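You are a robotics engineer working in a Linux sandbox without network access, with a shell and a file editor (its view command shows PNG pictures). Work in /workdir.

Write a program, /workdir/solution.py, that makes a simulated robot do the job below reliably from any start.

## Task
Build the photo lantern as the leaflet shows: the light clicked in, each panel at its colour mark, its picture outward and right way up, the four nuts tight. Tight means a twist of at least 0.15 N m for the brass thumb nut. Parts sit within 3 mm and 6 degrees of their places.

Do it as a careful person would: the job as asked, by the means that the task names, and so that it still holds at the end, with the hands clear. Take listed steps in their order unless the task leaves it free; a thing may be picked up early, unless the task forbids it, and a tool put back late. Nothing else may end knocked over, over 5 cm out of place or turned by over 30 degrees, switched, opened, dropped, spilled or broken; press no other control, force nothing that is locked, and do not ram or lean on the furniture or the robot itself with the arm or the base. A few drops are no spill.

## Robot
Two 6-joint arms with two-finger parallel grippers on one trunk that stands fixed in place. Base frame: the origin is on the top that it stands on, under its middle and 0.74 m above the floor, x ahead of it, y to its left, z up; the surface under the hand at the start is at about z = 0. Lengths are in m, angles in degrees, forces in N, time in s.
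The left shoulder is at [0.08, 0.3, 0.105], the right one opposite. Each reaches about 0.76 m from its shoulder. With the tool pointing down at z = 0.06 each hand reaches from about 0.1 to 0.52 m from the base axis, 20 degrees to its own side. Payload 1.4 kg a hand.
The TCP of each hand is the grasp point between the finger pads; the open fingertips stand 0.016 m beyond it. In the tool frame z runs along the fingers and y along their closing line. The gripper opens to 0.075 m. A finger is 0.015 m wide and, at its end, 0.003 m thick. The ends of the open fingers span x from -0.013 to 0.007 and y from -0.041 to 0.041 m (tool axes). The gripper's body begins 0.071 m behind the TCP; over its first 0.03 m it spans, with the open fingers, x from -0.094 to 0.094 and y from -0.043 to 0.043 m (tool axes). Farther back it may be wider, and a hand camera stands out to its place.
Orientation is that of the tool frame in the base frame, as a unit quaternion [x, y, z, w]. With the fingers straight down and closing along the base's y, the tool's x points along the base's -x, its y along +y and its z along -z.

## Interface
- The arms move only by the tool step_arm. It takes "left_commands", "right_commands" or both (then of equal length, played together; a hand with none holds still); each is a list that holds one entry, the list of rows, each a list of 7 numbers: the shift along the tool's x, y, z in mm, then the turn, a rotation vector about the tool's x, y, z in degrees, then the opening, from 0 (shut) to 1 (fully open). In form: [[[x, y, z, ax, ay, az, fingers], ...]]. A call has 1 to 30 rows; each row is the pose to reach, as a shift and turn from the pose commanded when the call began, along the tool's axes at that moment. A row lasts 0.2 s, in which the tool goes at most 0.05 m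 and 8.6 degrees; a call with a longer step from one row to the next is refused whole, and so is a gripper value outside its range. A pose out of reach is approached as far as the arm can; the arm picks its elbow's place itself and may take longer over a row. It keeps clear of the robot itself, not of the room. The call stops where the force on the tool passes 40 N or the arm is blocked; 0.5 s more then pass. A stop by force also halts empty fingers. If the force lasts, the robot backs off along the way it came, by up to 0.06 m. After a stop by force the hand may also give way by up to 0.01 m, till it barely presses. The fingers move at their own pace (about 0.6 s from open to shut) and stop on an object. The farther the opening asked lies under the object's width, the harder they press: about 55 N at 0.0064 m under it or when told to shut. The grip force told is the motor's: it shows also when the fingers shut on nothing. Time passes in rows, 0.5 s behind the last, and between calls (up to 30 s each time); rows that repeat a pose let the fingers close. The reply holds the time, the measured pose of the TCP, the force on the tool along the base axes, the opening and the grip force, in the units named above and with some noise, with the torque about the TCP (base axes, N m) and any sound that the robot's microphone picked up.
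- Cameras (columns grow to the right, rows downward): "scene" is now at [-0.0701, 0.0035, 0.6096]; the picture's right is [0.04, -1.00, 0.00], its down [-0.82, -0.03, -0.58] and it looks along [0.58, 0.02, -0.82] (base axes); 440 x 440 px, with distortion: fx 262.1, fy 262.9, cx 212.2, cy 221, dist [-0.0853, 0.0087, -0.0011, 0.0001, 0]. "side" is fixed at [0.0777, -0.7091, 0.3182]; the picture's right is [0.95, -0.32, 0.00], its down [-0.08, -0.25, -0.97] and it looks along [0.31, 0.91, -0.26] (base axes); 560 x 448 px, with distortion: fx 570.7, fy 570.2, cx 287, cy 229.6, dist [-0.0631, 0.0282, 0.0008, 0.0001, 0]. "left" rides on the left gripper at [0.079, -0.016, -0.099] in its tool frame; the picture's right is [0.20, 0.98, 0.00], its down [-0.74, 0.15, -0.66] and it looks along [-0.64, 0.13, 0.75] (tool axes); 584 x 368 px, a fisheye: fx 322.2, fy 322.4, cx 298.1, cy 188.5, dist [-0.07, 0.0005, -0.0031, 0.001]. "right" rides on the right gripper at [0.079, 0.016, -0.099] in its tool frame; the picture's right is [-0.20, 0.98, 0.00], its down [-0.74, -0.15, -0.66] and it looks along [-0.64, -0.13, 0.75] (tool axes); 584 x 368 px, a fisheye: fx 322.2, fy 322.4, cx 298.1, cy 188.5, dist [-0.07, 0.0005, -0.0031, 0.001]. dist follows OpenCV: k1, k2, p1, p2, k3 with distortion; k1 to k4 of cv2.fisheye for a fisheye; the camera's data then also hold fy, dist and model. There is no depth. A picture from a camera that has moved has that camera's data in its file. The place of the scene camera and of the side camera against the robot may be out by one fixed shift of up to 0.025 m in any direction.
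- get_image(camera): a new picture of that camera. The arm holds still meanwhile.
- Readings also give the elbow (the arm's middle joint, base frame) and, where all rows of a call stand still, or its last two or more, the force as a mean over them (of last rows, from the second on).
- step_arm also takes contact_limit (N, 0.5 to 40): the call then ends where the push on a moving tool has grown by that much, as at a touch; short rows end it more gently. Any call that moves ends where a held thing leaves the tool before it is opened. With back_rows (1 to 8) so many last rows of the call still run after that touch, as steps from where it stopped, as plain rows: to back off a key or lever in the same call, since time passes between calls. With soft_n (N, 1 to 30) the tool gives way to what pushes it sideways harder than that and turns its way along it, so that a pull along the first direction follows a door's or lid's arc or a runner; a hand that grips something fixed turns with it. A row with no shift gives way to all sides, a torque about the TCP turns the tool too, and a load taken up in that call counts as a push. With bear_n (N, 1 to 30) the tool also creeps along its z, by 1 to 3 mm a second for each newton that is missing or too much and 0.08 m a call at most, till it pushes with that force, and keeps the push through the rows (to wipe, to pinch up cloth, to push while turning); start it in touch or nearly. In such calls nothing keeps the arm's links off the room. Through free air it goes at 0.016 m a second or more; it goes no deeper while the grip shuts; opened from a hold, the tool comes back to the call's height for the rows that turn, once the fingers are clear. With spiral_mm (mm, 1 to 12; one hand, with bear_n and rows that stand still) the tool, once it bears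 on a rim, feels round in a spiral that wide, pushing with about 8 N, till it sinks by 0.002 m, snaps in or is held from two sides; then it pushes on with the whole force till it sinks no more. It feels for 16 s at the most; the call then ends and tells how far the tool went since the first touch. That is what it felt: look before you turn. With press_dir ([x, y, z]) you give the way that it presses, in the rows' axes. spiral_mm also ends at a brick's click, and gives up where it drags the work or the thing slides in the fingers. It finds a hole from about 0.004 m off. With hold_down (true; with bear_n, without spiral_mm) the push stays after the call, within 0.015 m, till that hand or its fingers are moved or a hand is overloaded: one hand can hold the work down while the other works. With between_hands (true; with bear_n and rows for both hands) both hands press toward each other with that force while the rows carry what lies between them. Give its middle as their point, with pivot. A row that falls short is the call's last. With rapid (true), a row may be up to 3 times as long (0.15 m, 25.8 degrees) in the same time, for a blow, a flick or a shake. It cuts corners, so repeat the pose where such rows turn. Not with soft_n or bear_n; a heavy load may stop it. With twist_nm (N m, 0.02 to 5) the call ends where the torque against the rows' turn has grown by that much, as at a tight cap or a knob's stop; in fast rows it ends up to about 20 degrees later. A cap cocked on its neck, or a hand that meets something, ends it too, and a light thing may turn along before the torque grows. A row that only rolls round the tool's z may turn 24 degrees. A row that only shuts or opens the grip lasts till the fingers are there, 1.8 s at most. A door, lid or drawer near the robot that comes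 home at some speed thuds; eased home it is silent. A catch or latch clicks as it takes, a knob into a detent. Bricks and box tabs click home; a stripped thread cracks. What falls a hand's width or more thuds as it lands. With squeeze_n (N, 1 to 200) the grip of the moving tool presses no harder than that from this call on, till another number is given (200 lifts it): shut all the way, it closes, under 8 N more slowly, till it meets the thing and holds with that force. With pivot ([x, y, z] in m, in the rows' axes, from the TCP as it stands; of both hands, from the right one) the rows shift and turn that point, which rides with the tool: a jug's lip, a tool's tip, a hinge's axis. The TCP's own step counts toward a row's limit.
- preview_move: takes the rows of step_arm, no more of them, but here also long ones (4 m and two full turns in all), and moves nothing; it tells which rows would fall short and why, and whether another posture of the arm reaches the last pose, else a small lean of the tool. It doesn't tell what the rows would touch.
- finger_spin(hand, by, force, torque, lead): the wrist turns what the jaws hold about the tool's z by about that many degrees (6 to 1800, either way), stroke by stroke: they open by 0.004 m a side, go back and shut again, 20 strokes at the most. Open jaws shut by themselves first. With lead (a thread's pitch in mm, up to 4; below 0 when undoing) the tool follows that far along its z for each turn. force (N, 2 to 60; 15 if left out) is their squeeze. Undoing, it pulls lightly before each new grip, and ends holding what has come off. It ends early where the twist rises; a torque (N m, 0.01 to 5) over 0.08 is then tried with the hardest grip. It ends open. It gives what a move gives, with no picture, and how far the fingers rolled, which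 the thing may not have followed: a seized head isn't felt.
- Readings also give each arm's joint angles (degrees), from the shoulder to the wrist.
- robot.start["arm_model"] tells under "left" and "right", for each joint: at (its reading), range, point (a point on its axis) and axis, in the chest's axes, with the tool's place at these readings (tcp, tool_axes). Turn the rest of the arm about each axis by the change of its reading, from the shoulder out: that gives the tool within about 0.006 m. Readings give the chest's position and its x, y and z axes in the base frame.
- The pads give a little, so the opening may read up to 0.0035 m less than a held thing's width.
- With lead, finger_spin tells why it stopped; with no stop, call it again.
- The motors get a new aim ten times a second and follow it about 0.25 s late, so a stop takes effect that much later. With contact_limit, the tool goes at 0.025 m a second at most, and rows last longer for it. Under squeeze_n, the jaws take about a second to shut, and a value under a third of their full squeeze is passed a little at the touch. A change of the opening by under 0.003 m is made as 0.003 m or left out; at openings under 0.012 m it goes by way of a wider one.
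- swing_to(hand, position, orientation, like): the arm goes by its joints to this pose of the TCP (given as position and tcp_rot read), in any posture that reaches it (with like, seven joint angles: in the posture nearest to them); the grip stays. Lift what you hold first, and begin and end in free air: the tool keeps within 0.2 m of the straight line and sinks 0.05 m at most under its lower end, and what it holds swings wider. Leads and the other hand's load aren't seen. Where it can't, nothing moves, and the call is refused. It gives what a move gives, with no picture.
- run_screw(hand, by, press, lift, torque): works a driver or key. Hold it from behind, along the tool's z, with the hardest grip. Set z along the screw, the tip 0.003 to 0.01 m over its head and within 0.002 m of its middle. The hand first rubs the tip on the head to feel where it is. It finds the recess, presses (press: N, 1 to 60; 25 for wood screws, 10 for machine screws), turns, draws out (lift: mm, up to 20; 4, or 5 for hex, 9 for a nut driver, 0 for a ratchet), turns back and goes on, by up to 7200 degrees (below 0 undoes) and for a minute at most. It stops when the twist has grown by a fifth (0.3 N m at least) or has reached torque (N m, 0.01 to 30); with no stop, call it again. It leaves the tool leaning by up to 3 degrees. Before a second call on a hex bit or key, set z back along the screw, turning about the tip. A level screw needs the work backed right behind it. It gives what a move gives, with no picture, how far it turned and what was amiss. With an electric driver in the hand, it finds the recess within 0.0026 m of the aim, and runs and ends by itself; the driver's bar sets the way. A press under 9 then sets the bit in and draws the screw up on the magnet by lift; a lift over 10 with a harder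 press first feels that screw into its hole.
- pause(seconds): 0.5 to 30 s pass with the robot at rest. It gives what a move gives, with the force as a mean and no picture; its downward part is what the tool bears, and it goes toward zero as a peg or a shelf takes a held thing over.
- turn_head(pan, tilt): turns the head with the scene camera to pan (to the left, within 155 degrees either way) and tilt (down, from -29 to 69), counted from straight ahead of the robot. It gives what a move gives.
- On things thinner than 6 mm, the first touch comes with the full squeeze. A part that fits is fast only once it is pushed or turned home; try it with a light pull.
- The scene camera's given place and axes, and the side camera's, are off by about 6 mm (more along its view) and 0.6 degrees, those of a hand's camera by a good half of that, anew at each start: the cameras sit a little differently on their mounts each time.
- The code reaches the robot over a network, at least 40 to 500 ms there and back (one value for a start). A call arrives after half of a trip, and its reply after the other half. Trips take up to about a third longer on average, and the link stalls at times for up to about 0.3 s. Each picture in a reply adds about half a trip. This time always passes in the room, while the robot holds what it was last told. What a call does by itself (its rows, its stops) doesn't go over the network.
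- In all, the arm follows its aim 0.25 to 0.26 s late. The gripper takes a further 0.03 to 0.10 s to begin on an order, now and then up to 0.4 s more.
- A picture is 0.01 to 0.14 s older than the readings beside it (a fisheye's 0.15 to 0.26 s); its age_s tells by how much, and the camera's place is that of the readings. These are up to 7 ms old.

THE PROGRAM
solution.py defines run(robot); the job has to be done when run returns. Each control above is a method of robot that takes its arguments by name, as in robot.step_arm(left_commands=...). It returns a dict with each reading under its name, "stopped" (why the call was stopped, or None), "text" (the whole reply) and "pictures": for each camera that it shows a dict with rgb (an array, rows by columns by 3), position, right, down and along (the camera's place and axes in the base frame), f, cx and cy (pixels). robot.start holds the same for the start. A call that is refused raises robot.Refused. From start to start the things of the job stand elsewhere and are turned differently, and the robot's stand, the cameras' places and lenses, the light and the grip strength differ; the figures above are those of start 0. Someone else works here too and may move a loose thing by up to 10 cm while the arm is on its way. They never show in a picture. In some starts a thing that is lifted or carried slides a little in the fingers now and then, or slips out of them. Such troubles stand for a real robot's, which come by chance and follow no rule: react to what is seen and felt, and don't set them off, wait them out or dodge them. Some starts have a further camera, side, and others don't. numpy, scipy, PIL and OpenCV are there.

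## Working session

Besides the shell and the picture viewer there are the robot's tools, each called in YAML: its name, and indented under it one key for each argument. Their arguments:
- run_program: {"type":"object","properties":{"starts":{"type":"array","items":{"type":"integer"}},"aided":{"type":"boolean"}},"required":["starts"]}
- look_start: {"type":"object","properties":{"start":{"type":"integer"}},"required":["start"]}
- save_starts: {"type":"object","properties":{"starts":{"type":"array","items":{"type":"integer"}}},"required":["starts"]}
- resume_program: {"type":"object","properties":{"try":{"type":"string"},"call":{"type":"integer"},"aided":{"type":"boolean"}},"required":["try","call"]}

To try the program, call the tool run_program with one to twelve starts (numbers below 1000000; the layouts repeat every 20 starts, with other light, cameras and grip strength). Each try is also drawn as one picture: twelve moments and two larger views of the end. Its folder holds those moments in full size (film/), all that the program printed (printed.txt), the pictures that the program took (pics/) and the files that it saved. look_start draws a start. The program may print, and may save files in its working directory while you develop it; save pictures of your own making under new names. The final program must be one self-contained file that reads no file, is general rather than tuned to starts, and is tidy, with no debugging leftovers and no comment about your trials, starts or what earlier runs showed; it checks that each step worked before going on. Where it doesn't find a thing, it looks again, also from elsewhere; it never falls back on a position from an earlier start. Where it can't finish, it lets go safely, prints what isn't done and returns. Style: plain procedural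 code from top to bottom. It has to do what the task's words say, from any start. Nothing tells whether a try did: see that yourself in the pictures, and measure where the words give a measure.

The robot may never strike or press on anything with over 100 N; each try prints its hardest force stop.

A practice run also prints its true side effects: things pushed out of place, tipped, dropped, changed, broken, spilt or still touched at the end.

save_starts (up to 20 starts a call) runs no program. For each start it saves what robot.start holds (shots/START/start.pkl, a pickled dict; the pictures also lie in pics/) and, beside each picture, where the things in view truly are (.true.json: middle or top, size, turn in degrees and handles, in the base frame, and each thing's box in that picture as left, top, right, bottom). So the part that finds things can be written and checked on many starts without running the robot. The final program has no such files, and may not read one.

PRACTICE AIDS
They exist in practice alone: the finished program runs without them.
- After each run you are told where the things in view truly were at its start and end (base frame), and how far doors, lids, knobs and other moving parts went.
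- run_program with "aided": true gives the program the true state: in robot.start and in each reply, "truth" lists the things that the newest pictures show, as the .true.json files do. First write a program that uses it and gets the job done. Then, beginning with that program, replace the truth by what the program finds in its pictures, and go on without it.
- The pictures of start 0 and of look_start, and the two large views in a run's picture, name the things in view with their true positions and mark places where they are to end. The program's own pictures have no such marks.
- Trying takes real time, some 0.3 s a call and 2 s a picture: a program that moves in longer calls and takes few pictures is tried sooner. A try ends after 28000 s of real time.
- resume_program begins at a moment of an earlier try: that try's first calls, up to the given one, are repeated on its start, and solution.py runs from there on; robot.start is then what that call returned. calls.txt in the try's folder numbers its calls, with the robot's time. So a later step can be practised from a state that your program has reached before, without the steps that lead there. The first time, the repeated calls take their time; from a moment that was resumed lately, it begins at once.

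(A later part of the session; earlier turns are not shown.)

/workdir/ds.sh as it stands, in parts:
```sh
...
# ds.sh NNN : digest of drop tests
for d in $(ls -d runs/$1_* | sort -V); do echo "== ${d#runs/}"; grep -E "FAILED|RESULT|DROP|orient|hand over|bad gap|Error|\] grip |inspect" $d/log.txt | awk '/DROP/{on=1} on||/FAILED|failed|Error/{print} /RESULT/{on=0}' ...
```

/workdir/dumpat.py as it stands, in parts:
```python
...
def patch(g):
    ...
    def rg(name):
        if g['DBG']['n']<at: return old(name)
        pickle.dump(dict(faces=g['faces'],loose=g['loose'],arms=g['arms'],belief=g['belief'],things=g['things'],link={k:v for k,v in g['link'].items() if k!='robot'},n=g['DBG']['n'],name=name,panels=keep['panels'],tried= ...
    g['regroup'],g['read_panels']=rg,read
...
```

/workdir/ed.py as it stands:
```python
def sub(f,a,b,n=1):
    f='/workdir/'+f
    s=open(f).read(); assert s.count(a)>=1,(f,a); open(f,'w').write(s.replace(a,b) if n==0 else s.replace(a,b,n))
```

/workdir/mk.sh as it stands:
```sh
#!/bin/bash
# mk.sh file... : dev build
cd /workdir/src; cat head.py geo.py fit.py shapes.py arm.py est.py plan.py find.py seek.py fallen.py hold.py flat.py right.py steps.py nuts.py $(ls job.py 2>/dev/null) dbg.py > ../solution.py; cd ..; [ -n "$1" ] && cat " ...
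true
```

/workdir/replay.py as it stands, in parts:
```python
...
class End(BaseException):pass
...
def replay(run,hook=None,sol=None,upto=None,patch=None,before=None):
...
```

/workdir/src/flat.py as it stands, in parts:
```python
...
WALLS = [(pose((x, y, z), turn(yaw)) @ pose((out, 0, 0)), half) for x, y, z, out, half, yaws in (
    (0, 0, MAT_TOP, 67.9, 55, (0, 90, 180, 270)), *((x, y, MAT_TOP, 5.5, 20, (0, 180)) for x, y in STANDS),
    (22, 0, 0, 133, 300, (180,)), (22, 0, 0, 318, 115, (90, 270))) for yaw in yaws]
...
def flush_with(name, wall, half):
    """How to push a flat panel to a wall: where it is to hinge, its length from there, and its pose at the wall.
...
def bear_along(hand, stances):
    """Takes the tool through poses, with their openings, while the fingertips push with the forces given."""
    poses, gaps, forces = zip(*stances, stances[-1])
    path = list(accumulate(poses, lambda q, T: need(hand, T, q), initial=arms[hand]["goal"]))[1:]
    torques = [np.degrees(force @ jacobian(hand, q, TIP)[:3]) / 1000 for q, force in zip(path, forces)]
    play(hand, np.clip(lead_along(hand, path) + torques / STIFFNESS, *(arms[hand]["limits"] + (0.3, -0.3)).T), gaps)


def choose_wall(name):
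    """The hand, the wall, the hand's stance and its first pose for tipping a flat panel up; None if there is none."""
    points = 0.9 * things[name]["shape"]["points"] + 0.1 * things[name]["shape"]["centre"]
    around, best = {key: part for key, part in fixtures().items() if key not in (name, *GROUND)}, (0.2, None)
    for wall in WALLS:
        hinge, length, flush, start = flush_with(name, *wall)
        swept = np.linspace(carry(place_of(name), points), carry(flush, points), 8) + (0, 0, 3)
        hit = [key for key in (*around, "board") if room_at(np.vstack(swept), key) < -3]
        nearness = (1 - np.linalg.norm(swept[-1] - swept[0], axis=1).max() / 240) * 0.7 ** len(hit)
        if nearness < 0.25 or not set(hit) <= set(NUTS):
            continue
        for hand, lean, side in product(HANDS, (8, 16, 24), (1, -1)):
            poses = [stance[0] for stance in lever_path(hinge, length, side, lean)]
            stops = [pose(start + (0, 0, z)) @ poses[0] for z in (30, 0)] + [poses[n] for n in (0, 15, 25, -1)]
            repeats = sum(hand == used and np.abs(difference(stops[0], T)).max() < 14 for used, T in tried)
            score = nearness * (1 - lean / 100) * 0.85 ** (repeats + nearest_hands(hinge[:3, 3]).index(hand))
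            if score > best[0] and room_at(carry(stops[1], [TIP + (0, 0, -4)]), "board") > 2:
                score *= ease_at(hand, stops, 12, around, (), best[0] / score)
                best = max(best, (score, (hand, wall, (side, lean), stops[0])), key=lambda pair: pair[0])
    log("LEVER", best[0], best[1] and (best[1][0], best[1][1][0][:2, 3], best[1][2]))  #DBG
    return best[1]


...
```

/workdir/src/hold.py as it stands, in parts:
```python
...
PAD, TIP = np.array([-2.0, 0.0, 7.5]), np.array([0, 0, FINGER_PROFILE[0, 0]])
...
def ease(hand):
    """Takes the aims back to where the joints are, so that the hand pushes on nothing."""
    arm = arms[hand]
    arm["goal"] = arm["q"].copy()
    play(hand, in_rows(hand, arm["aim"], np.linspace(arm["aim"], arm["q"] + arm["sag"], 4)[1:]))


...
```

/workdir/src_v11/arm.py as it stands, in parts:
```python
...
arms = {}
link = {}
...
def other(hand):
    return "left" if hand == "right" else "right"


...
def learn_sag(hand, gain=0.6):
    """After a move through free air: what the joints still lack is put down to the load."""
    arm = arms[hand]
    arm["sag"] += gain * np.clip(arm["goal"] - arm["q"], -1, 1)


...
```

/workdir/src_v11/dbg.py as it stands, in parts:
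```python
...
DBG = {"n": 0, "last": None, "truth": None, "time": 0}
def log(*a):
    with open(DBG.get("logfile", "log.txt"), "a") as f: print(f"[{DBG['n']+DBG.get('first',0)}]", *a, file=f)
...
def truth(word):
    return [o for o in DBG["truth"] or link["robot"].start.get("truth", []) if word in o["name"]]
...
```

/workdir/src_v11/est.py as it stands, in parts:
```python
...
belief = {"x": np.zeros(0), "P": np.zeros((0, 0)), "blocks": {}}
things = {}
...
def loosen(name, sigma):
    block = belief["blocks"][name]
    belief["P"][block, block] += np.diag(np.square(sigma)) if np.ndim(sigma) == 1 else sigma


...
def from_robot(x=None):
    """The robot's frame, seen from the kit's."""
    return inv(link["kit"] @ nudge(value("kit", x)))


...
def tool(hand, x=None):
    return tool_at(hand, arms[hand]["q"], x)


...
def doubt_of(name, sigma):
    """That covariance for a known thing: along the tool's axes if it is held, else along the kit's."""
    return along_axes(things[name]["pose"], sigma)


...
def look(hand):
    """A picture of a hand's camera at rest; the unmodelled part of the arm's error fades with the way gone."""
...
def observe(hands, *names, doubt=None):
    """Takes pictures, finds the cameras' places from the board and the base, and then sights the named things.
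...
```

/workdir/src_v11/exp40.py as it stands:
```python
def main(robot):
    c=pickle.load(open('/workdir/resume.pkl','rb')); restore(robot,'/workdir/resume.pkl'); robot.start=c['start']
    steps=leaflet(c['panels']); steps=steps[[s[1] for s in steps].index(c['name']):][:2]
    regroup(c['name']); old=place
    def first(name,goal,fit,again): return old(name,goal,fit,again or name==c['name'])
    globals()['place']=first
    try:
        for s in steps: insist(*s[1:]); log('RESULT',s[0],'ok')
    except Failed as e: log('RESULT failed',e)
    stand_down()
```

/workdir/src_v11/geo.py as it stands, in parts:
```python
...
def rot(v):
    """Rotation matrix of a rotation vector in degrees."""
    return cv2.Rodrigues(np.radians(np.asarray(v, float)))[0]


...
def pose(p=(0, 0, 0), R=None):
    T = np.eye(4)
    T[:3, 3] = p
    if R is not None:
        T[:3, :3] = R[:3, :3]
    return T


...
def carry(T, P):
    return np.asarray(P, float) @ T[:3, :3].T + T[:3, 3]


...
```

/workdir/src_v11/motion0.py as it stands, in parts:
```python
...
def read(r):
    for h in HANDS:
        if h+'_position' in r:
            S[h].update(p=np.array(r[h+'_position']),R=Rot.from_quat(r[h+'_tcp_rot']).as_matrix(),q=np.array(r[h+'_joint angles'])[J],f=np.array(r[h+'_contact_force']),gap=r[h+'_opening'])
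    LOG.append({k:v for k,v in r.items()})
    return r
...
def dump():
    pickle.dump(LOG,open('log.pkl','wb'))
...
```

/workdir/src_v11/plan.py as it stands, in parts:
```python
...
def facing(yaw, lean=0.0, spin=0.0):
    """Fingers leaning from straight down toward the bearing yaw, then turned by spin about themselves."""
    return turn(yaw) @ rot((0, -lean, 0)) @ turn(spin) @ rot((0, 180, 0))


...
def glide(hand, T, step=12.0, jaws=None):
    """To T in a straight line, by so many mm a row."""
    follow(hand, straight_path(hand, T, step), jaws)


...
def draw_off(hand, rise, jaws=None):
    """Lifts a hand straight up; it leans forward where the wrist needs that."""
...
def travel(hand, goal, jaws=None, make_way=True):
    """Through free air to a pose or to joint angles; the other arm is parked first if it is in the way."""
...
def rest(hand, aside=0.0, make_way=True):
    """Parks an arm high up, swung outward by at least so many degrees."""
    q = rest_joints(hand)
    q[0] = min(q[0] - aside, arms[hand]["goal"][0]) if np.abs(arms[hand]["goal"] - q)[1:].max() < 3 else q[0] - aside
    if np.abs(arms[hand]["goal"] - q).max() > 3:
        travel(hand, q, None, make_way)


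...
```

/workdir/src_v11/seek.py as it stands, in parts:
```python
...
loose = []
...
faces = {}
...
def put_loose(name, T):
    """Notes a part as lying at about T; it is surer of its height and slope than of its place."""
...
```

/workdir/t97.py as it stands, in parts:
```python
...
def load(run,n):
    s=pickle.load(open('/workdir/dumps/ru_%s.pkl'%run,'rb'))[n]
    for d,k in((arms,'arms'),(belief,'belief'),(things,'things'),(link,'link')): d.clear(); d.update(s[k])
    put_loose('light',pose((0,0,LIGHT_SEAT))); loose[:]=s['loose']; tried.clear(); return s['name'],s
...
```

```bash
cd /workdir; for d in runs/037_*; do echo == $d; grep -E "FAILED|RESULT|DROP|LEVER|flat at|pushed|seen|GAP|bad gap|Error|shove|\] grip" $d/log.txt | sed -E "s/(\.[0-9]{1})[0-9]+/\1/g; s/ +/ /g; s/array//; s/fingers.*//" | cut -c1-120 | uniq; done
```

```text
== runs/037_start102
[44] grip panel 1 1.0 right 
[62] DROP panel 1 [ -47.9 -187.4 54.6 -41.4 16.4 131.9]
[93] grip panel 1 1.0 right 
[111] FAILED the right arm was stopped: stopped in row 3 (right hand): the force on the tool passed its limit at 40 N (t
[148] LEVER 0.6 ('right', ([ 22., -152.]), (-1, 8))
[148] flat at [ -49.2 -165.5 11.3] 50.2
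[157] pushed [-25.1 34.4 0. ] [ -1.1 -15.0 1.6] [-8.6 3.6 5.7]
[159] seen [0. 0. 0. 0. 0. 0.]
[164] GAP 0.0
[166] LEVERED False
[199] LEVER 0.6 ('left', ([ 22., -152.]), (1, 8))
[199] flat at [ -36.4 -180.6 11.3] 55.9
[208] pushed [-15.9 26.9 0. ] [ -4.8 -15. -0.3] [-6.6 2.7 1.7]
[210] seen [ -5.9 -15.8 1.3 0.5 -0.3 -10.7]
[215] GAP 0.0
[217] LEVERED False
[223] LEVER 0.7 ('right', ([ 22., -152.]), (-1, 8))
[223] flat at [ -25.6 -206.2 11.3] 76.3
[232] pushed [-12.0 -11.5 0. ] [ 2.3 12.1 1.2] [-7.6 -1.7 3.4]
[234] seen [0. 0. 0. 0. 0. 0.]
[239] GAP 0.0
[241] LEVERED False
[273] LEVER 0.8 ('right', ([ 22., -260.]), (-1, 8))
[273] flat at [ -22.1 -219.2 10.7] 0.6
[282] pushed [-11.6 12.8 0. ] [-0.9 -8.4 1.7] [-8.8 0.9 6.7]
[284] seen [ 1.5 12.3 -0.7 -1.2 -0.8 0.4]
[289] GAP 1.9
[290] LEVERED True
[290] RESULT True
[292] DROP panel 1 [ -33.6 -167.5 58.9 47.4 4.3 -142.3]
[317] LEVER 0.7 ('right', ([ 22., -152.]), (-1, 8))
[317] flat at [ -52.0 -183.6 12.3] 26.7
[326] pushed [-34.1 -24.6 0. ] [-2.1 11.6 1.2 ] [-6.9 -0.7 4.6]
[328] seen [ 2.9 23.7 -0.8 -0.8 0.3 1.2 ]
[333] GAP 0.0
[335] LEVERED False
[338] LEVER 0.9 ('right', ([ 22., -152.]), (-1, 8))
[338] flat at [ -23.2 -159.6 10.3] 2.7
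[345] pushed [-11.8 -2.6 0. ] [-2.5 3.9 1.3] [-7.6 -1.6 2.9]
[347] seen [ 2.3 -0.3 -0.0 -0.6 0.0 -0.0]
[352] GAP 0.0
[354] LEVERED False
[358] LEVER 0.7 ('left', ([ 22., -152.]), (1, 8))
[358] flat at [ -19.7 -155.4 11.3 ] 0.0
[367] pushed [-8.4 0.1 0. ] [-4.4 -1.8 0.3] [-5.6 -1.2 4. ]
[369] seen [ 4.0 3.1 -0.1 0.5 -0.0 0.6]
[374] GAP 0.0
[376] LEVERED False
[382] LEVER 0.7 ('right', ([ 22., -152.]), (-1, 8))
[382] flat at [ -20.1 -154.0 11.3] 89.0
[391] pushed [-8.3 0.8 0. ] [-2.5 1.6 1.2] [-8.7 -1. 3.4]
[393] seen [ 2.1 -3.5 -0.0 -0.6 0.0 -0.0]
[398] GAP 0.0
[400] LEVERED False
[403] FAILED the panel 1 couldn't be tipped up
[407] LEVER 0.7 ('right', ([ 22., -152.]), (-1, 24))
[407] flat at [ -23.9 -161.7 11.3] 3.3
[414] pushed [-12.8 -2.9 0. ] [-1.9 4.0 1.3] [-7.9 -0.8 3.6]
[416] seen [ 1.7 -0.0 -0.0 -0.9 0.1 0.5]
[421] GAP 0.0
[423] LEVERED False
[427] LEVER 0.6 ('left', ([ 22., -152.]), (1, 8))
[427] flat at [ -20.2 -156.0 11.3 ] 0.1
[436] pushed [-10.2 -0.3 0. ] [-5.2 -0.8 0.4] [-7.4 2.3 0.4]
[438] seen [ 4.6 1.7 -0.1 0.5 -0.0 0.6]
[443] GAP 2.1
[444] LEVERED True
[444] RESULT True
[446] DROP panel 1 [ -40.0 -152.7 59.0 -10.6 144.9 13.0]
[470] LEVER 0.7 ('right', ([ 22., -152.]), (-1, 8))
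[470] flat at [ -68.7 -153.0 11.3 ] 10.8
[479] pushed [-56.7 -10.3 0. ] [41.0 14.5 -3.4] [-15.8 0.9 4.5]
[481] seen [0. 0. 0. 0. 0. 0.]
[483] LEVERED False
[518] LEVER 0.6 ('right', ([ 22., -152.]), (-1, 8))
[518] flat at [ -63.8 -151.9 11.3] 10.4
[527] pushed [-51.5 -9.9 0. ] [40.0 14.5 -3.0] [-16.3 0.4 4.7]
[529] seen [0. 0. 0. 0. 0. 0.]
[531] LEVERED False
[566] LEVER 0.6 ('left', ([ 22., -152.]), (1, 8))
[566] flat at [ -66.4 -148.5 9.8] 10.0
[575] pushed [-52.9 -9.7 0. ] [38.7 4.4 -5.4] [-16. -0.1 2.5]
[577] seen [0. 0. 0. 0. 0. 0.]
[579] LEVERED False
[615] LEVER 0.5 ('right', ([ 22., -152.]), (-1, 24))
[615] flat at [ -67.1 -152.4 11.3] 10.5
[624] pushed [-54.3 -9.8 0. ] [40.7 18.2 -6.8] [-15.7 -1.1 6.5]
[626] seen [0. 0. 0. 0. 0. 0.]
[628] LEVERED False
[663] FAILED the panel 1 couldn't be tipped up
[666] LEVER 0.5 ('right', ([ 22., -152.]), (-1, 8))
[666] flat at [ -65.1 -152.3 11.3] 10.3
[675] pushed [-52.7 -9.6 0. ] [40.2 11.6 -2.6 ] [-15.7 0.2 4.1]
[677] seen [0. 0. 0. 0. 0. 0.]
[679] LEVERED False
[714] LEVER 0.5 ('left', ([ 22., -152.]), (1, 24))
[714] flat at [ -66.7 -150.4 11.2] 10.1
[723] pushed [-53.4 -9.6 0. ] [39.6 0.8 -6.4] [-14.7 -1.4 2.8]
[725] seen [0. 0. 0. 0. 0. 0.]
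[727] LEVERED False
[762] LEVER 0.5 ('left', ([ 22., -152.]), (1, 8))
[762] flat at [ -63.7 -150.6 11.3 ] 10.0
[771] pushed [-51.7 -9.4 0. ] [38.6 4.6 -7.0] [-15.2 -0.3 2.5]
[773] seen [0. 0. 0. 0. 0. 0.]
[775] LEVERED False
[812] LEVER 0.5 ('right', ([ 22., -152.]), (-1, 24))
[812] flat at [ -59.7 -151.5 11.4 ] 9.9
[821] pushed [-48.4 -9.5 0. ] [41.7 18.5 -6.7] [-15.7 -1.6 6.9]
[823] seen [0. 0. 0. 0. 0. 0.]
[825] LEVERED False
[860] FAILED the panel 1 couldn't be tipped up
[864] LEVER 0.4 ('left', ([ 22., -152.]), (1, 8))
[864] flat at [ -61.6 -149.6 11.3] 10.0
[873] pushed [-51.2 -9.2 0. ] [39.1 5.0 -8.5] [-15.1 -0.1 2.2]
[875] seen [0. 0. 0. 0. 0. 0.]
[877] LEVERED False
[911] LEVER 0.5 ('right', ([ -0. , -67.9]), (1, 24))
[911] flat at [ -64.4 -152.5 11.3] 9.8
[919] pushed [ 8.4 -55.2 0. ] [13.1 1.6 2.2] [ 0.6 -12.6 6.3]
[921] seen [0. 0. 0. 0. 0. 0.]
[923] LEVERED False
[957] LEVER 0.6 ('right', ([ 22., -152.]), (-1, 16))
[957] flat at [ -69.7 -124.2 10.6] 12.2
[966] pushed [-56.2 -12.0 0. ] [40.6 16.3 -4.5] [-14.9 -0.4 4.7]
[968] seen [0. 0. 0. 0. 0. 0.]
[970] LEVERED False
[1004] LEVER 0.6 ('left', ([ 22., -152.]), (1, 8))
[1004] flat at [ -68.6 -125.3 11.2] 12.2
[1013] pushed [-55.5 -11.4 0. ] [38.8 4.5 -4.9 ] [-14.7 -1.4 4. ]
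[1015] seen [0. 0. 0. 0. 0. 0.]
[1017] LEVERED False
[1053] FAILED the panel 1 couldn't be tipped up
[1053] RESULT False
== runs/037_start106
[47] grip panel 1 1.0 right 
[60] DROP panel 1 [ -46.4 -243.0 55.3 48.5 8.0 -155.3]
[89] grip panel 1 1.0 left 
[102] RESULT True
[105] DROP panel 1 [ -42.7 -217.5 49.7 69.2 -57.9 -8.6]
[137] grip panel 1 1.0 left 
[147] FAILED the panel 1 wasn't gripped
[158] grip panel 1 1.0 left 
[174] FAILED the panel 1 wasn't gripped
[185] grip panel 1 0.9 left 
[196] RESULT True
[196] DROP panel 1 [ -16. -231.4 52.2 68.9 96.9 -130.0]
[220] grip panel 1 1.0 left 
[242] FAILED the panel 1 wasn't gripped
[248] grip panel 1 1.0 right 
[264] FAILED the panel 1 wasn't gripped
[268] grip panel 1 1.0 left 
[291] RESULT True
[297] DROP panel 1 [ -53.7 -151.8 50.2 -76.8 -99.0 124.0]
[321] grip panel 1 0.9 right 
[341] FAILED the panel 1 wasn't gripped
[345] grip panel 1 1.0 right 
[365] FAILED the panel 1 wasn't gripped
[369] grip panel 1 0.9 right 
[379] FAILED the panel 1 wasn't gripped
[379] RESULT False
```

```bash
cd /workdir && cat src/exp45.py | cut -c1-260; for d in runs/035_*; do grep -vE "sight|route|watch|home|grip|TEXT|inspect|fallen|arrived|held" $d/log.txt | tail -n +8 | sed -E "s/(\.[0-9]{1})[0-9]+/\1/g; s/ +/ /g" | cut -c1-150 | head -42; done
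```

```text
from itertools import accumulate
LEV=dict(up=0.0,force=5,top=80,roll=55,gap=24)
# The upright faces of the board's frame and stands: the foot of each, with x outward, and how far along it can be used.
WALLS = [(pose(R=turn(yaw)) @ pose((67.9, 0, MAT_TOP)), 50) for yaw in range(0, 360, 90)]
WALLS += [(pose((x, y, MAT_TOP), turn(yaw)) @ pose((10, 0, 0)), 20) for x, y in STANDS for yaw in (0, 180)]


def flush_with(name, wall, half):
    """For a flat panel: a point behind its edge that is farthest from a wall, its length, and its pose at the wall."""
    T = inv(wall) @ place_of(name) @ middle_of(name)
    k = 1 + np.abs(T[0, 1:3]).argmax()
    way, length = T[:3, k] * np.sign(T[0, k]), (76.8, PANEL_HEIGHT)[k - 1]
    hinge = wall @ pose((0, np.clip(T[1, 3], -half, half), 0))
    flush = hinge @ pose((length / 2, 0, 1.5), turn(-heading(way)) @ T[:3, :3]) @ inv(middle_of(name))
    behind = carry(wall, (T[:3, 3] + way * (length / 2 + 9)) * (1, 1, 0)) - carry(hinge, (length, 0, 0))
    return behind, length, hinge, flush


def lever_path(hinge, length, side, lean):
    """The tool's poses, openings and pushes that tip a flat panel up against a wall.

    The finger next to the wall presses on its edge; then the other comes under it, and takes it over."""
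    def stance(slope, radius, roll, gap, force, under=False):
        along, R = rot((0, -slope, 0))[:, 0], rot((0, roll, 0))
        tip = along * radius + R[:, 0] * (-gap / 2 if under else gap / 2 + 2.8) + (slope / 30, 0, 0.6 + lean / 11)
        return hinge @ pose(tip, R @ facing(90 * side, lean)) @ pose(-TIP), gap, hinge[:3, :3] @ along * -force

    top,roll,gap,F=LEV['top'],LEV['roll'],LEV['gap'],LEV['force']
    path = [stance(slope, length, 6 + 0.35 * slope, 0, F) for slope in (0, 2, 4, 7, *range(10, 65, 5))]
    path += [stance(68+(top-68)*k, length, 28+(roll-38)*k, gap, F*(1-k/2)) for k in (0,.33,.67,1)]
    path += [stance(top, length+d, roll-e, gap, f) for d,e,f in ((0,6,1),(2,3,0),(6,0,0))]
    path += [stance(top-17, length-14, roll+(107-top-roll)*k, gap-14*k*k, 0, True) for k in (.2,.4,.6,.8,1)]
    return path


def bear_along(hand, stances):
    """Takes the tool through poses, with their openings, while the fingertips push with the forces given."""
    poses, gaps, forces = zip(*stances, stances[-1])
    path = list(accumulate(poses, lambda q, T: need(hand, T, q), initial=arms[hand]["goal"]))[1:]
    torques = [np.degrees(force @ jacobian(hand, q, TIP)[:3]) / 1000 for q, force in zip(path, forces)]
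    play(hand, np.clip(lead_along(hand, path) + torques / STIFFNESS, *(arms[hand]["limits"] + (0.3, -0.3)).T), gaps)


def lever_up(name):
    """Takes a panel that lies flat by tipping it up against a wall, or brings it to one; False if there is no way."""
    start, points = place_of(name), things[name]["shape"]["points"]
    around, best = {key: part for key, part in fixtures().items() if key not in (name, *GROUND)}, (0.3, None)
    for wall, half in WALLS:
        behind, length, hinge, flush = flush_with(name, wall, half)
        swept = np.linspace(carry(start, points), carry(flush, points), 8) + (0, 0, 3)
        nearness = 1 - np.linalg.norm(swept[-1] - swept[0], axis=1).max() / 200
        if nearness < 0.4 or min(room_at(np.vstack(swept), key) for key in (*around, "board")) < -2.5:
            continue
        for hand, lean, side in product(HANDS, (8, 16, 24), (1, -1)):
            poses = [stance[0] for stance in lever_path(hinge, length, side, lean)]
            stops = [pose(behind + (0, 0, z)) @ poses[0] for z in (30, 0)] + [poses[n] for n in (0, 14, 21, -1)]
            score = nearness * (1 - lean / 100)
            if score > best[0] and room_at(carry(stops[1], [TIP + (0, 0, -4)]), "board") > 2:
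                score *= ease_at(hand, stops, 12, around, (), best[0] / score)
                best = max(best, (score, (hand, wall, half, side, lean, stops[0])), key=lambda pair: pair[0])
    log("LEVER", best[0], best[1] and (best[1][0], best[1][1][:2, 3], best[1][3:5]))
    if best[1] is None:
        return False
    hand, wall, half, side, lean, above = best[1]
    doubt = doubt_of(name, (2, 2, 0.3, 0.3, 0.3, 2))
    rest(other(hand), 40)
    travel(hand, above, 0)
    loosen(name, doubt)
    if not observe([hand], name, doubt=doubt * 4):
        raise Failed("the %s wasn't where it had been" % name)
    behind, length, hinge, flush = flush_with(name, wall, half)
    T, _, force = lever_path(hinge, length, side, lean)[0]
    glide(hand, pose(behind + (0, 0, 10)) @ T, 6)
    learn_sag(hand, 0.8)
    glide(hand, pose(behind - (0, 0, 1.5)) @ T, 2)
    ground = carry(tool(hand), TIP)[2] - carry(T, TIP)[2] + LEV['up']
    log('down',difference(tool(hand),pose(behind)@T),arms[hand]['force'],ptruth())
    steps = np.linspace(0, 1, 8 + int(np.linalg.norm(behind) / 4))
    bear_along(hand, [(pose(behind * (1 - k) + (0, 0, ground)) @ T, 0, force * k ** 2) for k in steps])
    look(hand); log('pushed',difference(tool(hand),lifted(T,ground)),arms[hand]['force'],ptruth(),carry(flush,things[name]['shape']['centre']))
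    off = (carry(tool(hand), TIP) - carry(T, TIP)) * (1, 1, 0)
    log('off',off)
    path=lever_path(pose(off + (0, 0, ground)) @ hinge, length, side, lean)
    for a,b in ((0,4),(4,8),(8,15),(15,16),(16,19),(19,22),(22,27)):
        bear_along(hand,path[a:b]); look(hand); log('arc',b,difference(tool(hand),path[b-1][0]),arms[hand]['force'],ptruth())
        if b==8 and ptruth() and ptruth()[0][1]>88: draw_off(hand,40); return flush
    set_jaws(hand,0); look(hand); log('GAP',arms[hand]['gap'],ptruth())
    if arms[hand]['gap']>.4:
        T=tool(hand); draw_off(hand,28); look(hand); log('GAP up',arms[hand]['gap'],ptruth())
        glide(hand,pose(hinge[:3,0]*8+(0,0,2))@T,4); glide(hand,pose(hinge[:3,0]*35-(0,0,18))@T,4)
        set_jaws(hand,40); glide(hand,pose(hinge[:3,0]*65)@T,6)
    draw_off(hand,40)
    return flush
def ptruth(): return [((carry(from_robot(),np.array(o['centre'])*1000)).round().tolist(),o.get('tilt'),o.get('yaw')) for o in truth('green')]
def main(robot):
    find_kit(robot); loose.extend(["light","roof",*NUTS]); read_panels(); name=PANELS[2]
    link["before"]=(survey(name)[0],place_of(name))
    hand,G,_=choose_grip(name,[('right',grip((0,0,PANEL_HEIGHT-16),yaw,24),lifted(place_of(name),30)) for yaw in (90,-90)],20,())
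    pick(hand,name,G)
    if foot_of('left')[0]>-250: spot,yaw=np.array([10.,125,MAT_TOP]),10
    else: spot,yaw=np.array([4.,-122,MAT_TOP]),0
    T=pose(spot,turn(yaw)@place_of(name)[:3,:3]@rot((0,22*np.sign(-place_of(name)[0,0]),0)))
    travel(hand,holding(name,lifted(T,25))); glide(hand,holding(name,lifted(T,3)),5); set_jaws(hand,40); draw_off(hand,90); del things[name]
    for v in VARIANTS:
        LEV.update(v); log('VARIANT',v)
        try:
            if not find_fallen(name): log('not found'); break
            log('FOUND',ptruth(),six(place_of(name)@middle_of(name)))
            if abs(place_of(name)[2,0])<.99 or lever_up(name) is False: break
        except Failed as e:
            log('FAILED',e)
            for h in HANDS: draw_off(h,50)
VARIANTS=[{},dict(force=7),dict(force=5,up=.6),dict(force=4,up=0)]
[22] spot right 3.9 [14. 8.]
[25] retake 2.0
[29] retake 1.2
[33] retake 1.4
[34] calibrated right 4 [ 4.9 3.5 0.2 -0.3 -0.1 -0.1] [-0.0 -0.4 0.0 2.2 0.2 1.4] [ 0.3 -0.3 3.0 -0.5 -1.1 0.0] [-22.1 17.8 -0.2 0.0 0.0 -0.1]
[39] retake 0.9
[40] panel colours [0. 0.9 0. 0. 0. 0. 0. 0.9 0.9 0. 0. 0. 0. 0. 0.9 0. ] [np.float64(0.9), np.float64(0.9), np.float64(0.9), np.float64(0.9)]
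[43] retake 0.9
[44] panel colours [0. 0.9 0. 0. 0. 0. 0. 0.9 0.9 0. 0. 0. 0. 0. 0.9 0. ] [np.float64(0.8), np.float64(0.9), np.float64(0.9), np.float64(0.9)]
[49] scene 0.8 [-0.1 0.0 0.1 -0.0 0.0 -0.0]
[49] spots roof [[-48.0, 264.0, 1.6]]
[49] spots light [[120.4, -62.8, 2.0], [-232.8, -392.1, 1.1], [-218.9, 328.3, 1.1]]
[49] spots nut [[-91.6, -197.7, 2.6], [-103.5, -243.2, 2.2], [-48.1, -296.6, 2.2], [-138.7, -100.5, 1.9]]
[52] retake 2.1
[57] retake 1.9
[65] VARIANT {}
[68] scene 0.8 [ 0.0 0.0 -0.0 -0.0 0.0 -0.0]
[68] spots roof [[-48.0, 264.0, 1.6]]
[68] spots light [[120.4, -60.8, 1.9], [-218.9, 328.3, 1.1], [-232.8, -390.1, 1.0]]
[68] spots nut [[-91.6, -197.7, 2.5], [-103.5, -243.2, 2.2], [-48.2, -296.6, 2.1], [-140.7, -100.5, 1.9]]
[71] retake 0.9
[82] retake 1.8
[86] retake 1.5
[87] FOUND [([-43.0, -121.0, 12.0], 90, -90.0)] [ -43.6 -118.3 11.3 127.2 -1.8 -127.0]
[87] LEVER 0.8 ('left', array([ 17.5, -152. ]), (1, 8))
[94] down [-0.7 -0.6 0.2 -0.0 -0.0 -0.1] [-0.6 0.9 1.6] [([-43.0, -121.0, 12.0], 90, -90.0)]
[96] retake 0.8
[97] pushed [ 5.7 4.5 0.5 0.9 -0.8 0.4] [-5.5 1.8 1.5] [([-22.0, -124.0, 12.0], 90, -90.0)] [ -26.3 -132. 11.5 ]
[97] off [5.9 4.8 0. ]
[99] arc 4 [ 0.2 0.2 -3.2 0.1 0.6 0.1] [-6.9 0.2 0.9] [([-22.0, -124.0, 15.0], 86, -90.0)]
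[101] arc 8 [-1.8 0.0 -4.6 0.2 1.1 0.1 ] [-4.7 0.2 0.9] [([-19.0, -124.0, 27.0], 69, -90.0)]
[103] retake 0.9
[104] arc 15 [ 2.4 0.3 2.0 -0.0 0.2 -0.0] [-1.1 -2. 5.2] [([2.0, -124.0, 49.0], 27, -90.0)]
[106] retake 0.8
[107] arc 16 [ 4.6 0.6 2.1 0.0 -0.3 0.0] [-0.7 -0.5 4.8] [([8.0, -124.0, 52.0], 17, -90.0)]
[109] arc 19 [-0.8 1.7 -7.6 0.8 1.8 -0.3] [ 0.1 -0.4 0.9] [([16.0, -124.0, 54.0], 7, -90.0)]
[111] arc 22 [ 1.6 0.2 -1.0 0.1 0.6 0.1] [ 0. 0.9 -0.1] [([6.0, -124.0, 52.0], 19, -90.0)]
[113] retake 0.8
[114] arc 27 [ 2.1 1.5 -1.0 0.0 0.1 0.1] [-0.4 0.5 0.9] [([4.0, -124.0, 51.0], 20, -90.0)]
[116] retake 0.9
[117] GAP 2.2 [([3.0, -124.0, 51.0], 25, -90.0)]
[119] retake 0.9
[22] retake 1.2
[23] spot right 3.7 [-26. -14.]
[26] retake 1.6
[30] retake 0.8
[31] calibrated right 3 [-6.8 -2.8 3.7 -0.2 -0.1 0.0] [-0.6 -0.6 -0.3 -3.0 -2.5 2.5] [ 0.2 1.0 3.5 -0.2 -0.8 -0.1] [-30.0 3.5 -0.2 -0.0 0.0 -0.3]
[36] panel colours [0. 0.9 0. 0. 0. 0. 0. 0.9 0.9 0. 0. 0. 0. 0. 0.9 0. ] [np.float64(0.9), np.float64(0.9), np.float64(0.9), np.float64(0.9)]
[39] panel colours [0. 0.9 0. 0. 0. 0. 0. 0.9 0.9 0. 0. 0. 0. 0. 0.9 0. ] [np.float64(0.2), np.float64(0.9), np.float64(0.9), np.float64(0.9)]
[44] scene 0.8 [-0.1 -0. 0.1 -0.0 0.0 -0. ]
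[44] spots roof [[-92.0, 238.0, 1.6]]
[44] spots light [[136.4, -40.5, 1.7], [-209.2, -445.9, 1.3]]
[44] spots nut [[-54.8, -271.3, 2.8], [-136.4, -100.2, 2.3], [-136.4, -224.9, 2.1], [-158.5, -164.5, 1.9], [16.3, -237.8, 1.1]]
[47] retake 1.6
[52] retake 1.6
[57] retake 1.6
[65] VARIANT {}
[68] scene 0.8 [-0.0 -0.0 0.0 -0.0 0.0 -0.0]
[68] spots roof [[-92.0, 238.0, 1.6]]
[68] spots light [[136.4, -40.5, 1.8], [-209.2, -445.9, 1.3]]
[68] spots nut [[-54.8, -271.3, 2.8], [-136.4, -100.2, 2.2], [-136.4, -224.9, 2.2], [-158.5, -164.5, 1.9], [81.5, -239.7, 1.1]]
[71] retake 1.0
[82] retake 1.8
[86] retake 1.1
[87] FOUND [([-44.0, -121.0, 12.0], 90, -90.0)] [ -47.4 -120.0 11.3 -0.3 89.9 -1.1]
[87] LEVER 0.8 ('left', array([ 17.5, -152. ]), (1, 8))
[92] retake 1.3
[95] down [-0.5 -0.2 1.2 -0.2 0.1 0.2] [ 0.7 -1.8 4. ] [([-43.0, -121.0, 12.0], 90, -90.0)]
[97] retake 0.8
[98] pushed [ 5.7 3.8 0.2 0.6 -1.5 0.5] [-5.8 1.6 0.5] [([-20.0, -123.0, 12.0], 90, -90.0)] [ -26.3 -132. 11.5 ]
[98] off [6.1 4.0 0. ]
[100] retake 0.8
[101] arc 4 [-0.3 1.0 -5.3 0.6 -0.1 0.1] [-4.9 0.9 -0.3] [([-20.0, -123.0, 14.0], 87, -91.0)]
[103] retake 1.0
[104] arc 8 [-2.5 1.6 -5.2 0.6 0.3 0.1] [-4. -0.8 0.1] [([-17.0, -123.0, 27.0], 68, -91.0)]
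[106] retake 1.5
[107] arc 15 [-5.4 1.6 -3.7 0.5 1.6 -0.2] [-4. -1.7 5.7] [([-1.0, -123.0, 47.0], 33, -92.0)]
[109] retake 0.8
[110] arc 16 [-1.2 0.9 -1.1 0.2 0.4 0.2] [-2.2 -0.2 5.1] [([8.0, -123.0, 51.0], 20, -92.0)]
[112] retake 1.0
[113] arc 19 [ -5.6 3.9 -10.7 1.4 2.1 -0.2] [1. 0.1 0. ] [([15.0, -123.0, 53.0], 11, -92.0)]
[115] retake 1.2
[116] arc 22 [-1.6 -0.6 -1.6 0.3 0.0 -0.2] [ 0.1 -0.7 0.3] [([7.0, -123.0, 51.0], 20, -92.0)]
[118] retake 0.8
```

```bash
cd /workdir && cat > t102.py <<'E'
import sys
from replay import *
run,at=sys.argv[1],int(sys.argv[2])
def patch(g):
    old=g['choose_wall']
    def cw(name):
        if g['DBG']['n']<at: return old(name)
        pickle.dump(dict(faces=g['faces'],loose=g['loose'],arms=g['arms'],belief=g['belief'],things=g['things'],link={k:v for k,v in g['link'].items() if k!='robot'},n=g['DBG']['n'],name=name,start=g['link']['robot'].start),open('/workdir/resume.pkl','wb')); print('resume at',g['DBG']['n'],name); raise End()
    g['choose_wall']=cw
replay('runs/'+run,patch=patch)
E
time OMP_NUM_THREADS=1 python3 t102.py 037_start102 338; grep -l resume.pkl src/*.py; sed -n 336,340p runs/037_start102/calls.txt | cut -c1-100; grep -n -A28 "^def play" src/arm.py; grep -n -A16 "^def lead_along" src/arm.py; grep -n -A8 "^def learn_sag" src/arm.py
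```

```text
resume at 338 panel 1
src/exp40.py
336 535.6 s preview_move
337 539.8 s step_arm
338 539.9 s get_image
339 540.7 s preview_move
340 544.3 s step_arm
120:def play(hand, aims, jaws=None, **options):
121-    """Sends joint aims as rows, with one opening (mm) or one for each row."""
122-    arm = arms[hand]
123-    jaws = np.broadcast_to(arm["jaws"] if jaws is None else jaws, len(aims))
124-    while len(aims):
125-        back = inv(chain(hand, arm["aim"])[0])
126-        moves = np.array([six(back @ chain(hand, q)[0]) for q in aims[:30]])
127-        turns = np.r_[np.linalg.norm(np.diff(moves[:, 3:], axis=0), axis=1), np.inf]
128-        n = 1 + np.argmax(turns > (25 if options.get("rapid") else 8.5))
129-        part, aims, gaps, jaws = aims[:n], aims[n:], jaws[:n], jaws[n:]
130-        rows = np.c_[moves[:n], np.clip(gaps / OPEN, 0, 1)].tolist()
131-        try:
132-            reply = link["robot"].step_arm(**{hand + "_commands": [rows]}, **options)
133-        except link["robot"].Refused as reason:
134-            arm["goal"] = arm["aim"] - arm["sag"]
135-            raise Failed("a move of the %s arm was refused: %s" % (hand, reason))
136-        held_back = arm["aim"] - arm["q"]
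137-        held_back -= np.clip(held_back, -3 * FRICTION, 3 * FRICTION)
138-        for q in part[:-1]:
139-            note_joints(hand, np.clip(arm["q"], q - held_back - FRICTION, q - held_back + FRICTION))
140-        note_reply(reply)
141-        arm["aim"], arm["jaws"] = np.array(part[-1]), gaps[-1]
142-        log_reply(hand, reply)  #DBG
143-        if reply["stopped"] or "out of reach" in reply["text"]:
144-            take_up_aim(hand)
145-            raise Failed("the %s arm was stopped: %s" % (hand, reply["stopped"] or "out of reach"))
146-
147-
148-def in_rows(hand, start, aims, shift=40.0, spin=7.5):
160:def lead_along(hand, path):
161-    """Aims that take the joints along a path, leading each by its play and by what friction and load hold it back."""
162-    arm = arms[hand]
163-    last = arm["goal"]
164-    lead = np.clip(arm["aim"] - last - arm["sag"], -FRICTION, FRICTION)
165-    trail = first_trail = arm["slack"] - arm["q"]
166-    aims = []
167-    for q in path:
168-        lead = np.clip(lead + 2 * (q - last), -FRICTION, FRICTION)
169-        trail = np.clip(trail - 2 * (q - last), -BACKLASH, BACKLASH)
170-        arm["goal"], last = q + first_trail - trail, q
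171-        aims.append(np.clip(arm["goal"] + lead + arm["sag"], arm["limits"][:, 0] + 0.3, arm["limits"][:, 1] - 0.3))
172-    return aims
173-
174-
175-def follow(hand, path, jaws=None):
176-    play(hand, in_rows(hand, arms[hand]["aim"], lead_along(hand, path + path[-1:])), jaws)
179:def learn_sag(hand, gain=0.6):
180-    """After a move through free air: what the joints still lack is put down to the load."""
181-    arm = arms[hand]
182-    arm["sag"] += gain * np.clip(arm["goal"] - arm["q"], -1, 1)
183-
184-
185-def falls_short(hand, aims, gap):
186-    """Asks the robot which of these joint aims, 30 at most, it wouldn't reach, as its own body is in the way."""
187-    back = inv(chain(hand, arms[hand]["aim"])[0])
real	1m0.908s
user	0m59.932s
sys	0m1.866s
```

```bash
cd /workdir && cat > src/exp48.py <<'E'
def ptruth(): return [((carry(from_robot(),np.array(o['centre'])*1000)).round(1).tolist(),o.get('tilt'),o.get('yaw')) for o in truth('yellow')]
def trial(name,hand,side,lean,roll=6,F=5,down=2,slopes=(0,2,4,7,10,15,20,25),looks=False,grow=.35,dz=0):
    log('TRIAL',hand,side,lean,'roll',roll,'F',F,'down',down,slopes,grow,dz)
    wall=[w for w in WALLS if abs(w[0][0,3]-21.5)<1 and abs(w[0][1,3]+152)<1][0]
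    hinge,length,flush,start=flush_with(name,*wall)
    def stance(hinge,slope):
        along,R=rot((0,-slope,0))[:,0],rot((0,roll+grow*slope,0))
        tip=along*length+R[:,0]*2.8+(slope/30,0,0.6+lean/11)
        return hinge@pose(tip,R@facing(90*side,lean))@pose(-TIP),0,hinge[:3,:3]@along*-F
    T,_,force=stance(hinge,0)
    rest(other(hand),40); travel(hand,pose(start+(0,0,30))@T,0)
    loosen(name,doubt_of(name,(0.3,2,2,2,.3,.3))); observe([hand],name,doubt=doubt_of(name,(0.3,2,2,2,.3,.3))*4)
    hinge,length,flush,start=flush_with(name,*wall); T,_,force=stance(hinge,0)
    glide(hand,pose(start+(0,0,10))@T,6); learn_sag(hand,.8); glide(hand,pose(start)@T,2)
    bear_along(hand,[(pose(start*(1-k))@T,0,force*k*k-(0,0,down)) for k in (0,0,*np.linspace(0,1,10))])
    off=carry(tool(hand),TIP)-carry(T,TIP); log('  off',off,arms[hand]['force'])
    path=[stance(pose(off+(0,0,dz))@hinge,s) for s in slopes]
    for part in ([[p] for p in path] if looks else [path]):
        bear_along(hand,part)
        if looks: look(hand)
        log('  step',carry(tool(hand),TIP)-carry(part[-1][0],TIP),arms[hand]['force'],ptruth() if looks else '')
    up=arms[hand]['force'][0]<-2.5; log('UP',up)
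    if up: bear_along(hand,path[::-1])
    ease(hand); glide(hand,pose((-12 if up else 0,0,6))@tool(hand),4); draw_off(hand,25); put_loose(name,flush)
def main(robot):
    c=pickle.load(open('/workdir/resume.pkl','rb')); arms.update(c['arms']); belief.update(c['belief']); things.update(c['things']); link.update(c['link']); loose[:]=c['loose']; faces.update(c['faces']); DBG['first']=c['n']; name=c['name']
    for kw in TRIALS:
        try: trial(name,**{**dict(hand='right',side=-1,lean=8),**kw})
        except Failed as e: log('FAILED',e)
TRIALS=[dict(looks=True),dict(),dict(roll=14),dict(roll=0,grow=0),dict(F=3),dict(F=8),dict(slopes=(0,1,2,3,4,5,6,8,10,12,14,16,19,22,25)),dict(roll=6,grow=1)]
E
./mk.sh src/exp48.py
```

```text
(no output)
```

resume_program:
  try: "037_start102"
  call: 338
  aided: true

```text
start 102: the program ran to its end; ended at 684 s after 114 calls; force stops 1, the hardest at 40 N; side effects: none; picture: runs/038_start102/film.png
truly, at the start (base frame, m): lantern post middle [0.457, 0.23, 0.056], turned -90.0 degrees; red lantern panel middle [0.425, -0.18, 0.054], turned -90.0 degrees; lantern post middle [0.395, 0.23, 0.056], turned -90.0 degrees; yellow lantern panel middle [0.359, -0.072, 0.054], turned -90.0 degrees; lantern post middle [0.457, 0.3, 0.056], turned -90.0 degrees; green lantern panel middle [0.359, -0.18, 0.054], turned -90.0 degrees; lantern post middle [0.395, 0.3, 0.056], turned -90.0 degrees; blue lantern panel middle [0.425, -0.072, 0.054], turned -90.0 degrees; lantern roof middle [0.251, 0.352, 0.028], turned 65.0 degrees; lantern puck light middle [0.436, 0.077, 0.023], turned -170.0 degrees; brass thumb nut middle [0.272, -0.008, 0.019], turned -105.0 degrees; brass thumb nut middle [0.228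, -0.11, 0.019], turned 38.0 degrees; brass thumb nut middle [0.178, -0.151, 0.009], turned -3.0 degrees; brass thumb nut middle [0.267, -0.204, 0.019], turned -90.0 degrees; lantern base middle [0.333, 0.08, 0.068], turned -90.0 degrees; lantern kit board middle [0.355, 0.08, 0.013], turned -90.0 degrees
truly, at the end (base frame, m): lantern post middle [0.457, 0.23, 0.056], turned -90.0 degrees; red lantern panel middle [0.428, -0.18, 0.054], turned -90.0 degrees; lantern post middle [0.395, 0.23, 0.056], turned -90.0 degrees; yellow lantern panel middle [0.308, -0.082, 0.012], turned -90.0 degrees; lantern post middle [0.457, 0.3, 0.056], turned -90.0 degrees; green lantern panel middle [0.362, -0.18, 0.054], turned -90.0 degrees; lantern post middle [0.395, 0.3, 0.056], turned -90.0 degrees; blue lantern panel middle [0.428, -0.072, 0.054], turned -90.0 degrees; lantern roof middle [0.251, 0.352, 0.028], turned 65.0 degrees; lantern puck light middle [0.436, 0.077, 0.023], turned -170.0 degrees; brass thumb nut middle [0.272, -0.008, 0.019], turned -105.0 degrees; brass thumb nut middle [0.199, -0.116, 0.011], turned 95.0 degrees; brass thumb nut middle [0.178, -0.151, 0.009], turned -3.0 degrees; brass thumb nut middle [0.268, -0.204, 0.019], turned -90.0 degrees; lantern base middle [0.333, 0.08, 0.068], turned -90.0 degrees; lantern kit board middle [0.355, 0.08, 0.013], turned -90.0 degrees
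```

```bash
cd /workdir; d=$(ls -d runs/038*); grep -E "TRIAL|off|step|UP|FAILED|Error" $d/log.txt | sed -E "s/(\.[0-9]{1})[0-9]+/\1/g; s/ +/ /g" | cut -c1-150
```

```text
[338] TRIAL right -1 8 roll 6 F 5 down 2 (0, 2, 4, 7, 10, 15, 20, 25) 0.3 0
[345] off [ 1.8 -2.2 1.3] [-4.9 -0.4 2.9]
[348] step [0.6 1.4 0.2] [-6.2 1.5 0.5] [([-20.8, -156.8, 12.2], 90, -90.0)]
[351] step [ 0.4 2.0 -0.9] [-4.6 0.5 -0.2] [([-20.8, -156.8, 12.2], 89, -90.0)]
[353] step [ 0.1 1.7 -0.5] [-5.6 -1. 0.2] [([-19.8, -156.8, 14.2], 86, -90.0)]
[356] step [ 0.5 5.5 -0.3] [-4.4 2.6 1.7] [([-19.8, -157.8, 16.2], 83, -90.0)]
[359] step [ 0.3 7.0 -0.2] [-5.4 0.2 0.8] [([-19.8, -157.8, 18.2], 80, -90.0)]
[362] step [0.4 7. 1.2 ] [-5.2 1. 0.9] [([-18.8, -157.8, 23.2], 74, -90.0)]
[365] step [0.5 4.9 0.4] [-6.2 -0.5 1.7] [([-17.8, -157.8, 26.2], 70, -90.0)]
[368] step [19. 5.7 5.1] [-1. -0.9 -0.1] [([-20.8, -158.8, 12.2], 90, -90.0)]
[368] UP False
[371] TRIAL right -1 8 roll 6 F 5 down 2 (0, 2, 4, 7, 10, 15, 20, 25) 0.3 0
[378] off [ 1.2 -2.6 1.3] [-7.3 -0.2 4.6]
[379] step [-1.8 0.0 -1.0] [-4.4 1.6 1.9] 
[379] UP True
[383] TRIAL right -1 8 roll 14 F 5 down 2 (0, 2, 4, 7, 10, 15, 20, 25) 0.3 0
[390] off [ 1.3 -3.2 1.6] [-7.6 -0.3 2.7]
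[391] step [ 9.4 -1.3 3.7] [-0.5 -1. -0.2] 
[391] UP False
[394] TRIAL right -1 8 roll 0 F 5 down 2 (0, 2, 4, 7, 10, 15, 20, 25) 0 0
[401] off [ 1.5 -1.3 0.9] [-7.6 -0.5 2.6]
[402] step [-0.1 0.1 -0.2] [-5.4 -0.7 2.6] 
[402] UP True
[406] TRIAL right -1 8 roll 6 F 3 down 2 (0, 2, 4, 7, 10, 15, 20, 25) 0.3 0
[413] off [ 0.9 -1.4 0.8] [-4.9 0.1 3.5]
[414] step [-0.3 0.2 0.5] [-2.5 0.7 2. ] 
[414] UP False
[417] TRIAL right -1 8 roll 6 F 8 down 2 (0, 2, 4, 7, 10, 15, 20, 25) 0.3 0
[424] off [ 2.6 -3.4 1.4] [-11. -0.7 2.6]
[425] step [-2.2 -0.3 -3.6] [-7. 1.3 2.8] 
[425] UP True
[429] TRIAL right -1 8 roll 6 F 5 down 2 (0, 1, 2, 3, 4, 5, 6, 8, 10, 12, 14, 16, 19, 22, 25) 0.3 0
[436] off [ 2. -1.2 1.1 ] [-7.2 -0.1 4.9]
[437] step [-1.5 -0.1 -2.1] [-4.3 0.7 1.2] 
[437] UP True
[441] TRIAL right -1 8 roll 6 F 5 down 2 (0, 2, 4, 7, 10, 15, 20, 25) 1 0
[448] off [ 1.5 -1.9 1.3] [-7.1 0.1 3.7]
[449] step [ 5.5 -0.7 3.6] [-0.9 -1. 0.3] 
[449] UP False
```

```bash
cd /workdir && python3 - <<'E'
from ed import sub
sub('src/exp48.py','slopes=(0,2,4,7,10,15,20,25),looks=False,grow=.35,dz=0):','slopes=(0,2,4,7,*range(10,65,5),60),looks=False,grow=0,dz=0):')
sub('src/exp48.py','rot((0,roll+grow*slope,0))','rot((0,np.interp(slope,(grow,68),(roll,28)),0))')
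sub('src/exp48.py','else [path]):','else [path[:8],path[8:]]):')
sub('src/exp48.py',"up=arms[hand]['force'][0]<-2.5; log('UP',up)","look(hand); up=bool(ptruth()) and ptruth()[0][1]<60; log('UP',up,ptruth())")
s=open('src/exp48.py').read(); s=s[:s.index('TRIALS=[')]+'''V=[dict(roll=0,grow=0),dict(roll=0,grow=25),dict(roll=0,grow=42),dict(roll=-5,grow=20)]
TRIALS=V+V+[dict(v,hand='left',side=1) for v in V+V]
'''
open('src/exp48.py','w').write(s)
E
./mk.sh src/exp48.py
```

```text
(no output)
```

resume_program:
  try: "037_start102"
  call: 338
  aided: true

```text
start 102: the program ran to its end; ended at 906 s after 242 calls; force stops 0; side effects: lp panel1 is still touched; picture: runs/039_start102/film.png
truly, at the start (base frame, m): lantern post middle [0.457, 0.23, 0.056], turned -90.0 degrees; red lantern panel middle [0.425, -0.18, 0.054], turned -90.0 degrees; lantern post middle [0.395, 0.23, 0.056], turned -90.0 degrees; yellow lantern panel middle [0.359, -0.072, 0.054], turned -90.0 degrees; lantern post middle [0.457, 0.3, 0.056], turned -90.0 degrees; green lantern panel middle [0.359, -0.18, 0.054], turned -90.0 degrees; lantern post middle [0.395, 0.3, 0.056], turned -90.0 degrees; blue lantern panel middle [0.425, -0.072, 0.054], turned -90.0 degrees; lantern roof middle [0.251, 0.352, 0.028], turned 65.0 degrees; lantern puck light middle [0.436, 0.077, 0.023], turned -170.0 degrees; brass thumb nut middle [0.272, -0.008, 0.019], turned -105.0 degrees; brass thumb nut middle [0.228, -0.11, 0.019], turned 38.0 degrees; brass thumb nut middle [0.178, -0.151, 0.009], turned -3.0 degrees; brass thumb nut middle [0.267, -0.204, 0.019], turned -90.0 degrees; lantern base middle [0.333, 0.08, 0.068], turned -90.0 degrees; lantern kit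 board middle [0.355, 0.08, 0.013], turned -90.0 degrees
truly, at the end (base frame, m): lantern post middle [0.457, 0.23, 0.056], turned -90.0 degrees; red lantern panel middle [0.428, -0.18, 0.054], turned -90.0 degrees; yellow lantern panel middle [0.322, -0.086, 0.043], turned -90.0 degrees; lantern post middle [0.457, 0.3, 0.056], turned -90.0 degrees; green lantern panel middle [0.362, -0.18, 0.054], turned -90.0 degrees; lantern post middle [0.395, 0.3, 0.056], turned -90.0 degrees; blue lantern panel middle [0.428, -0.072, 0.054], turned -90.0 degrees; lantern roof middle [0.251, 0.352, 0.028], turned 65.0 degrees; lantern puck light middle [0.437, 0.077, 0.023], turned -170.0 degrees; brass thumb nut middle [0.273, -0.008, 0.019], turned -105.0 degrees; brass thumb nut middle [0.199, -0.116, 0.011], turned 95.0 degrees; brass thumb nut middle [0.178, -0.151, 0.009], turned -3.0 degrees; brass thumb nut middle [0.268, -0.204, 0.019], turned -90.0 degrees; lantern base middle [0.334, 0.08, 0.068], turned -90.0 degrees; lantern kit board middle [0.356, 0.08, 0.013], turned -90.0 degrees; orange club t-shirt middle [0.315, -0.534, 0.033], its own corners (two of the hem, then the upper outer ends) [[0.249, -0.537, 0.002], [0.306, -0.539, 0.001], [0.343, -0.633, 0.001], [0.258, -0.456, 0.006]], the middle of its top edge [0.397, -0.54, 0.002], 20% lying open
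```

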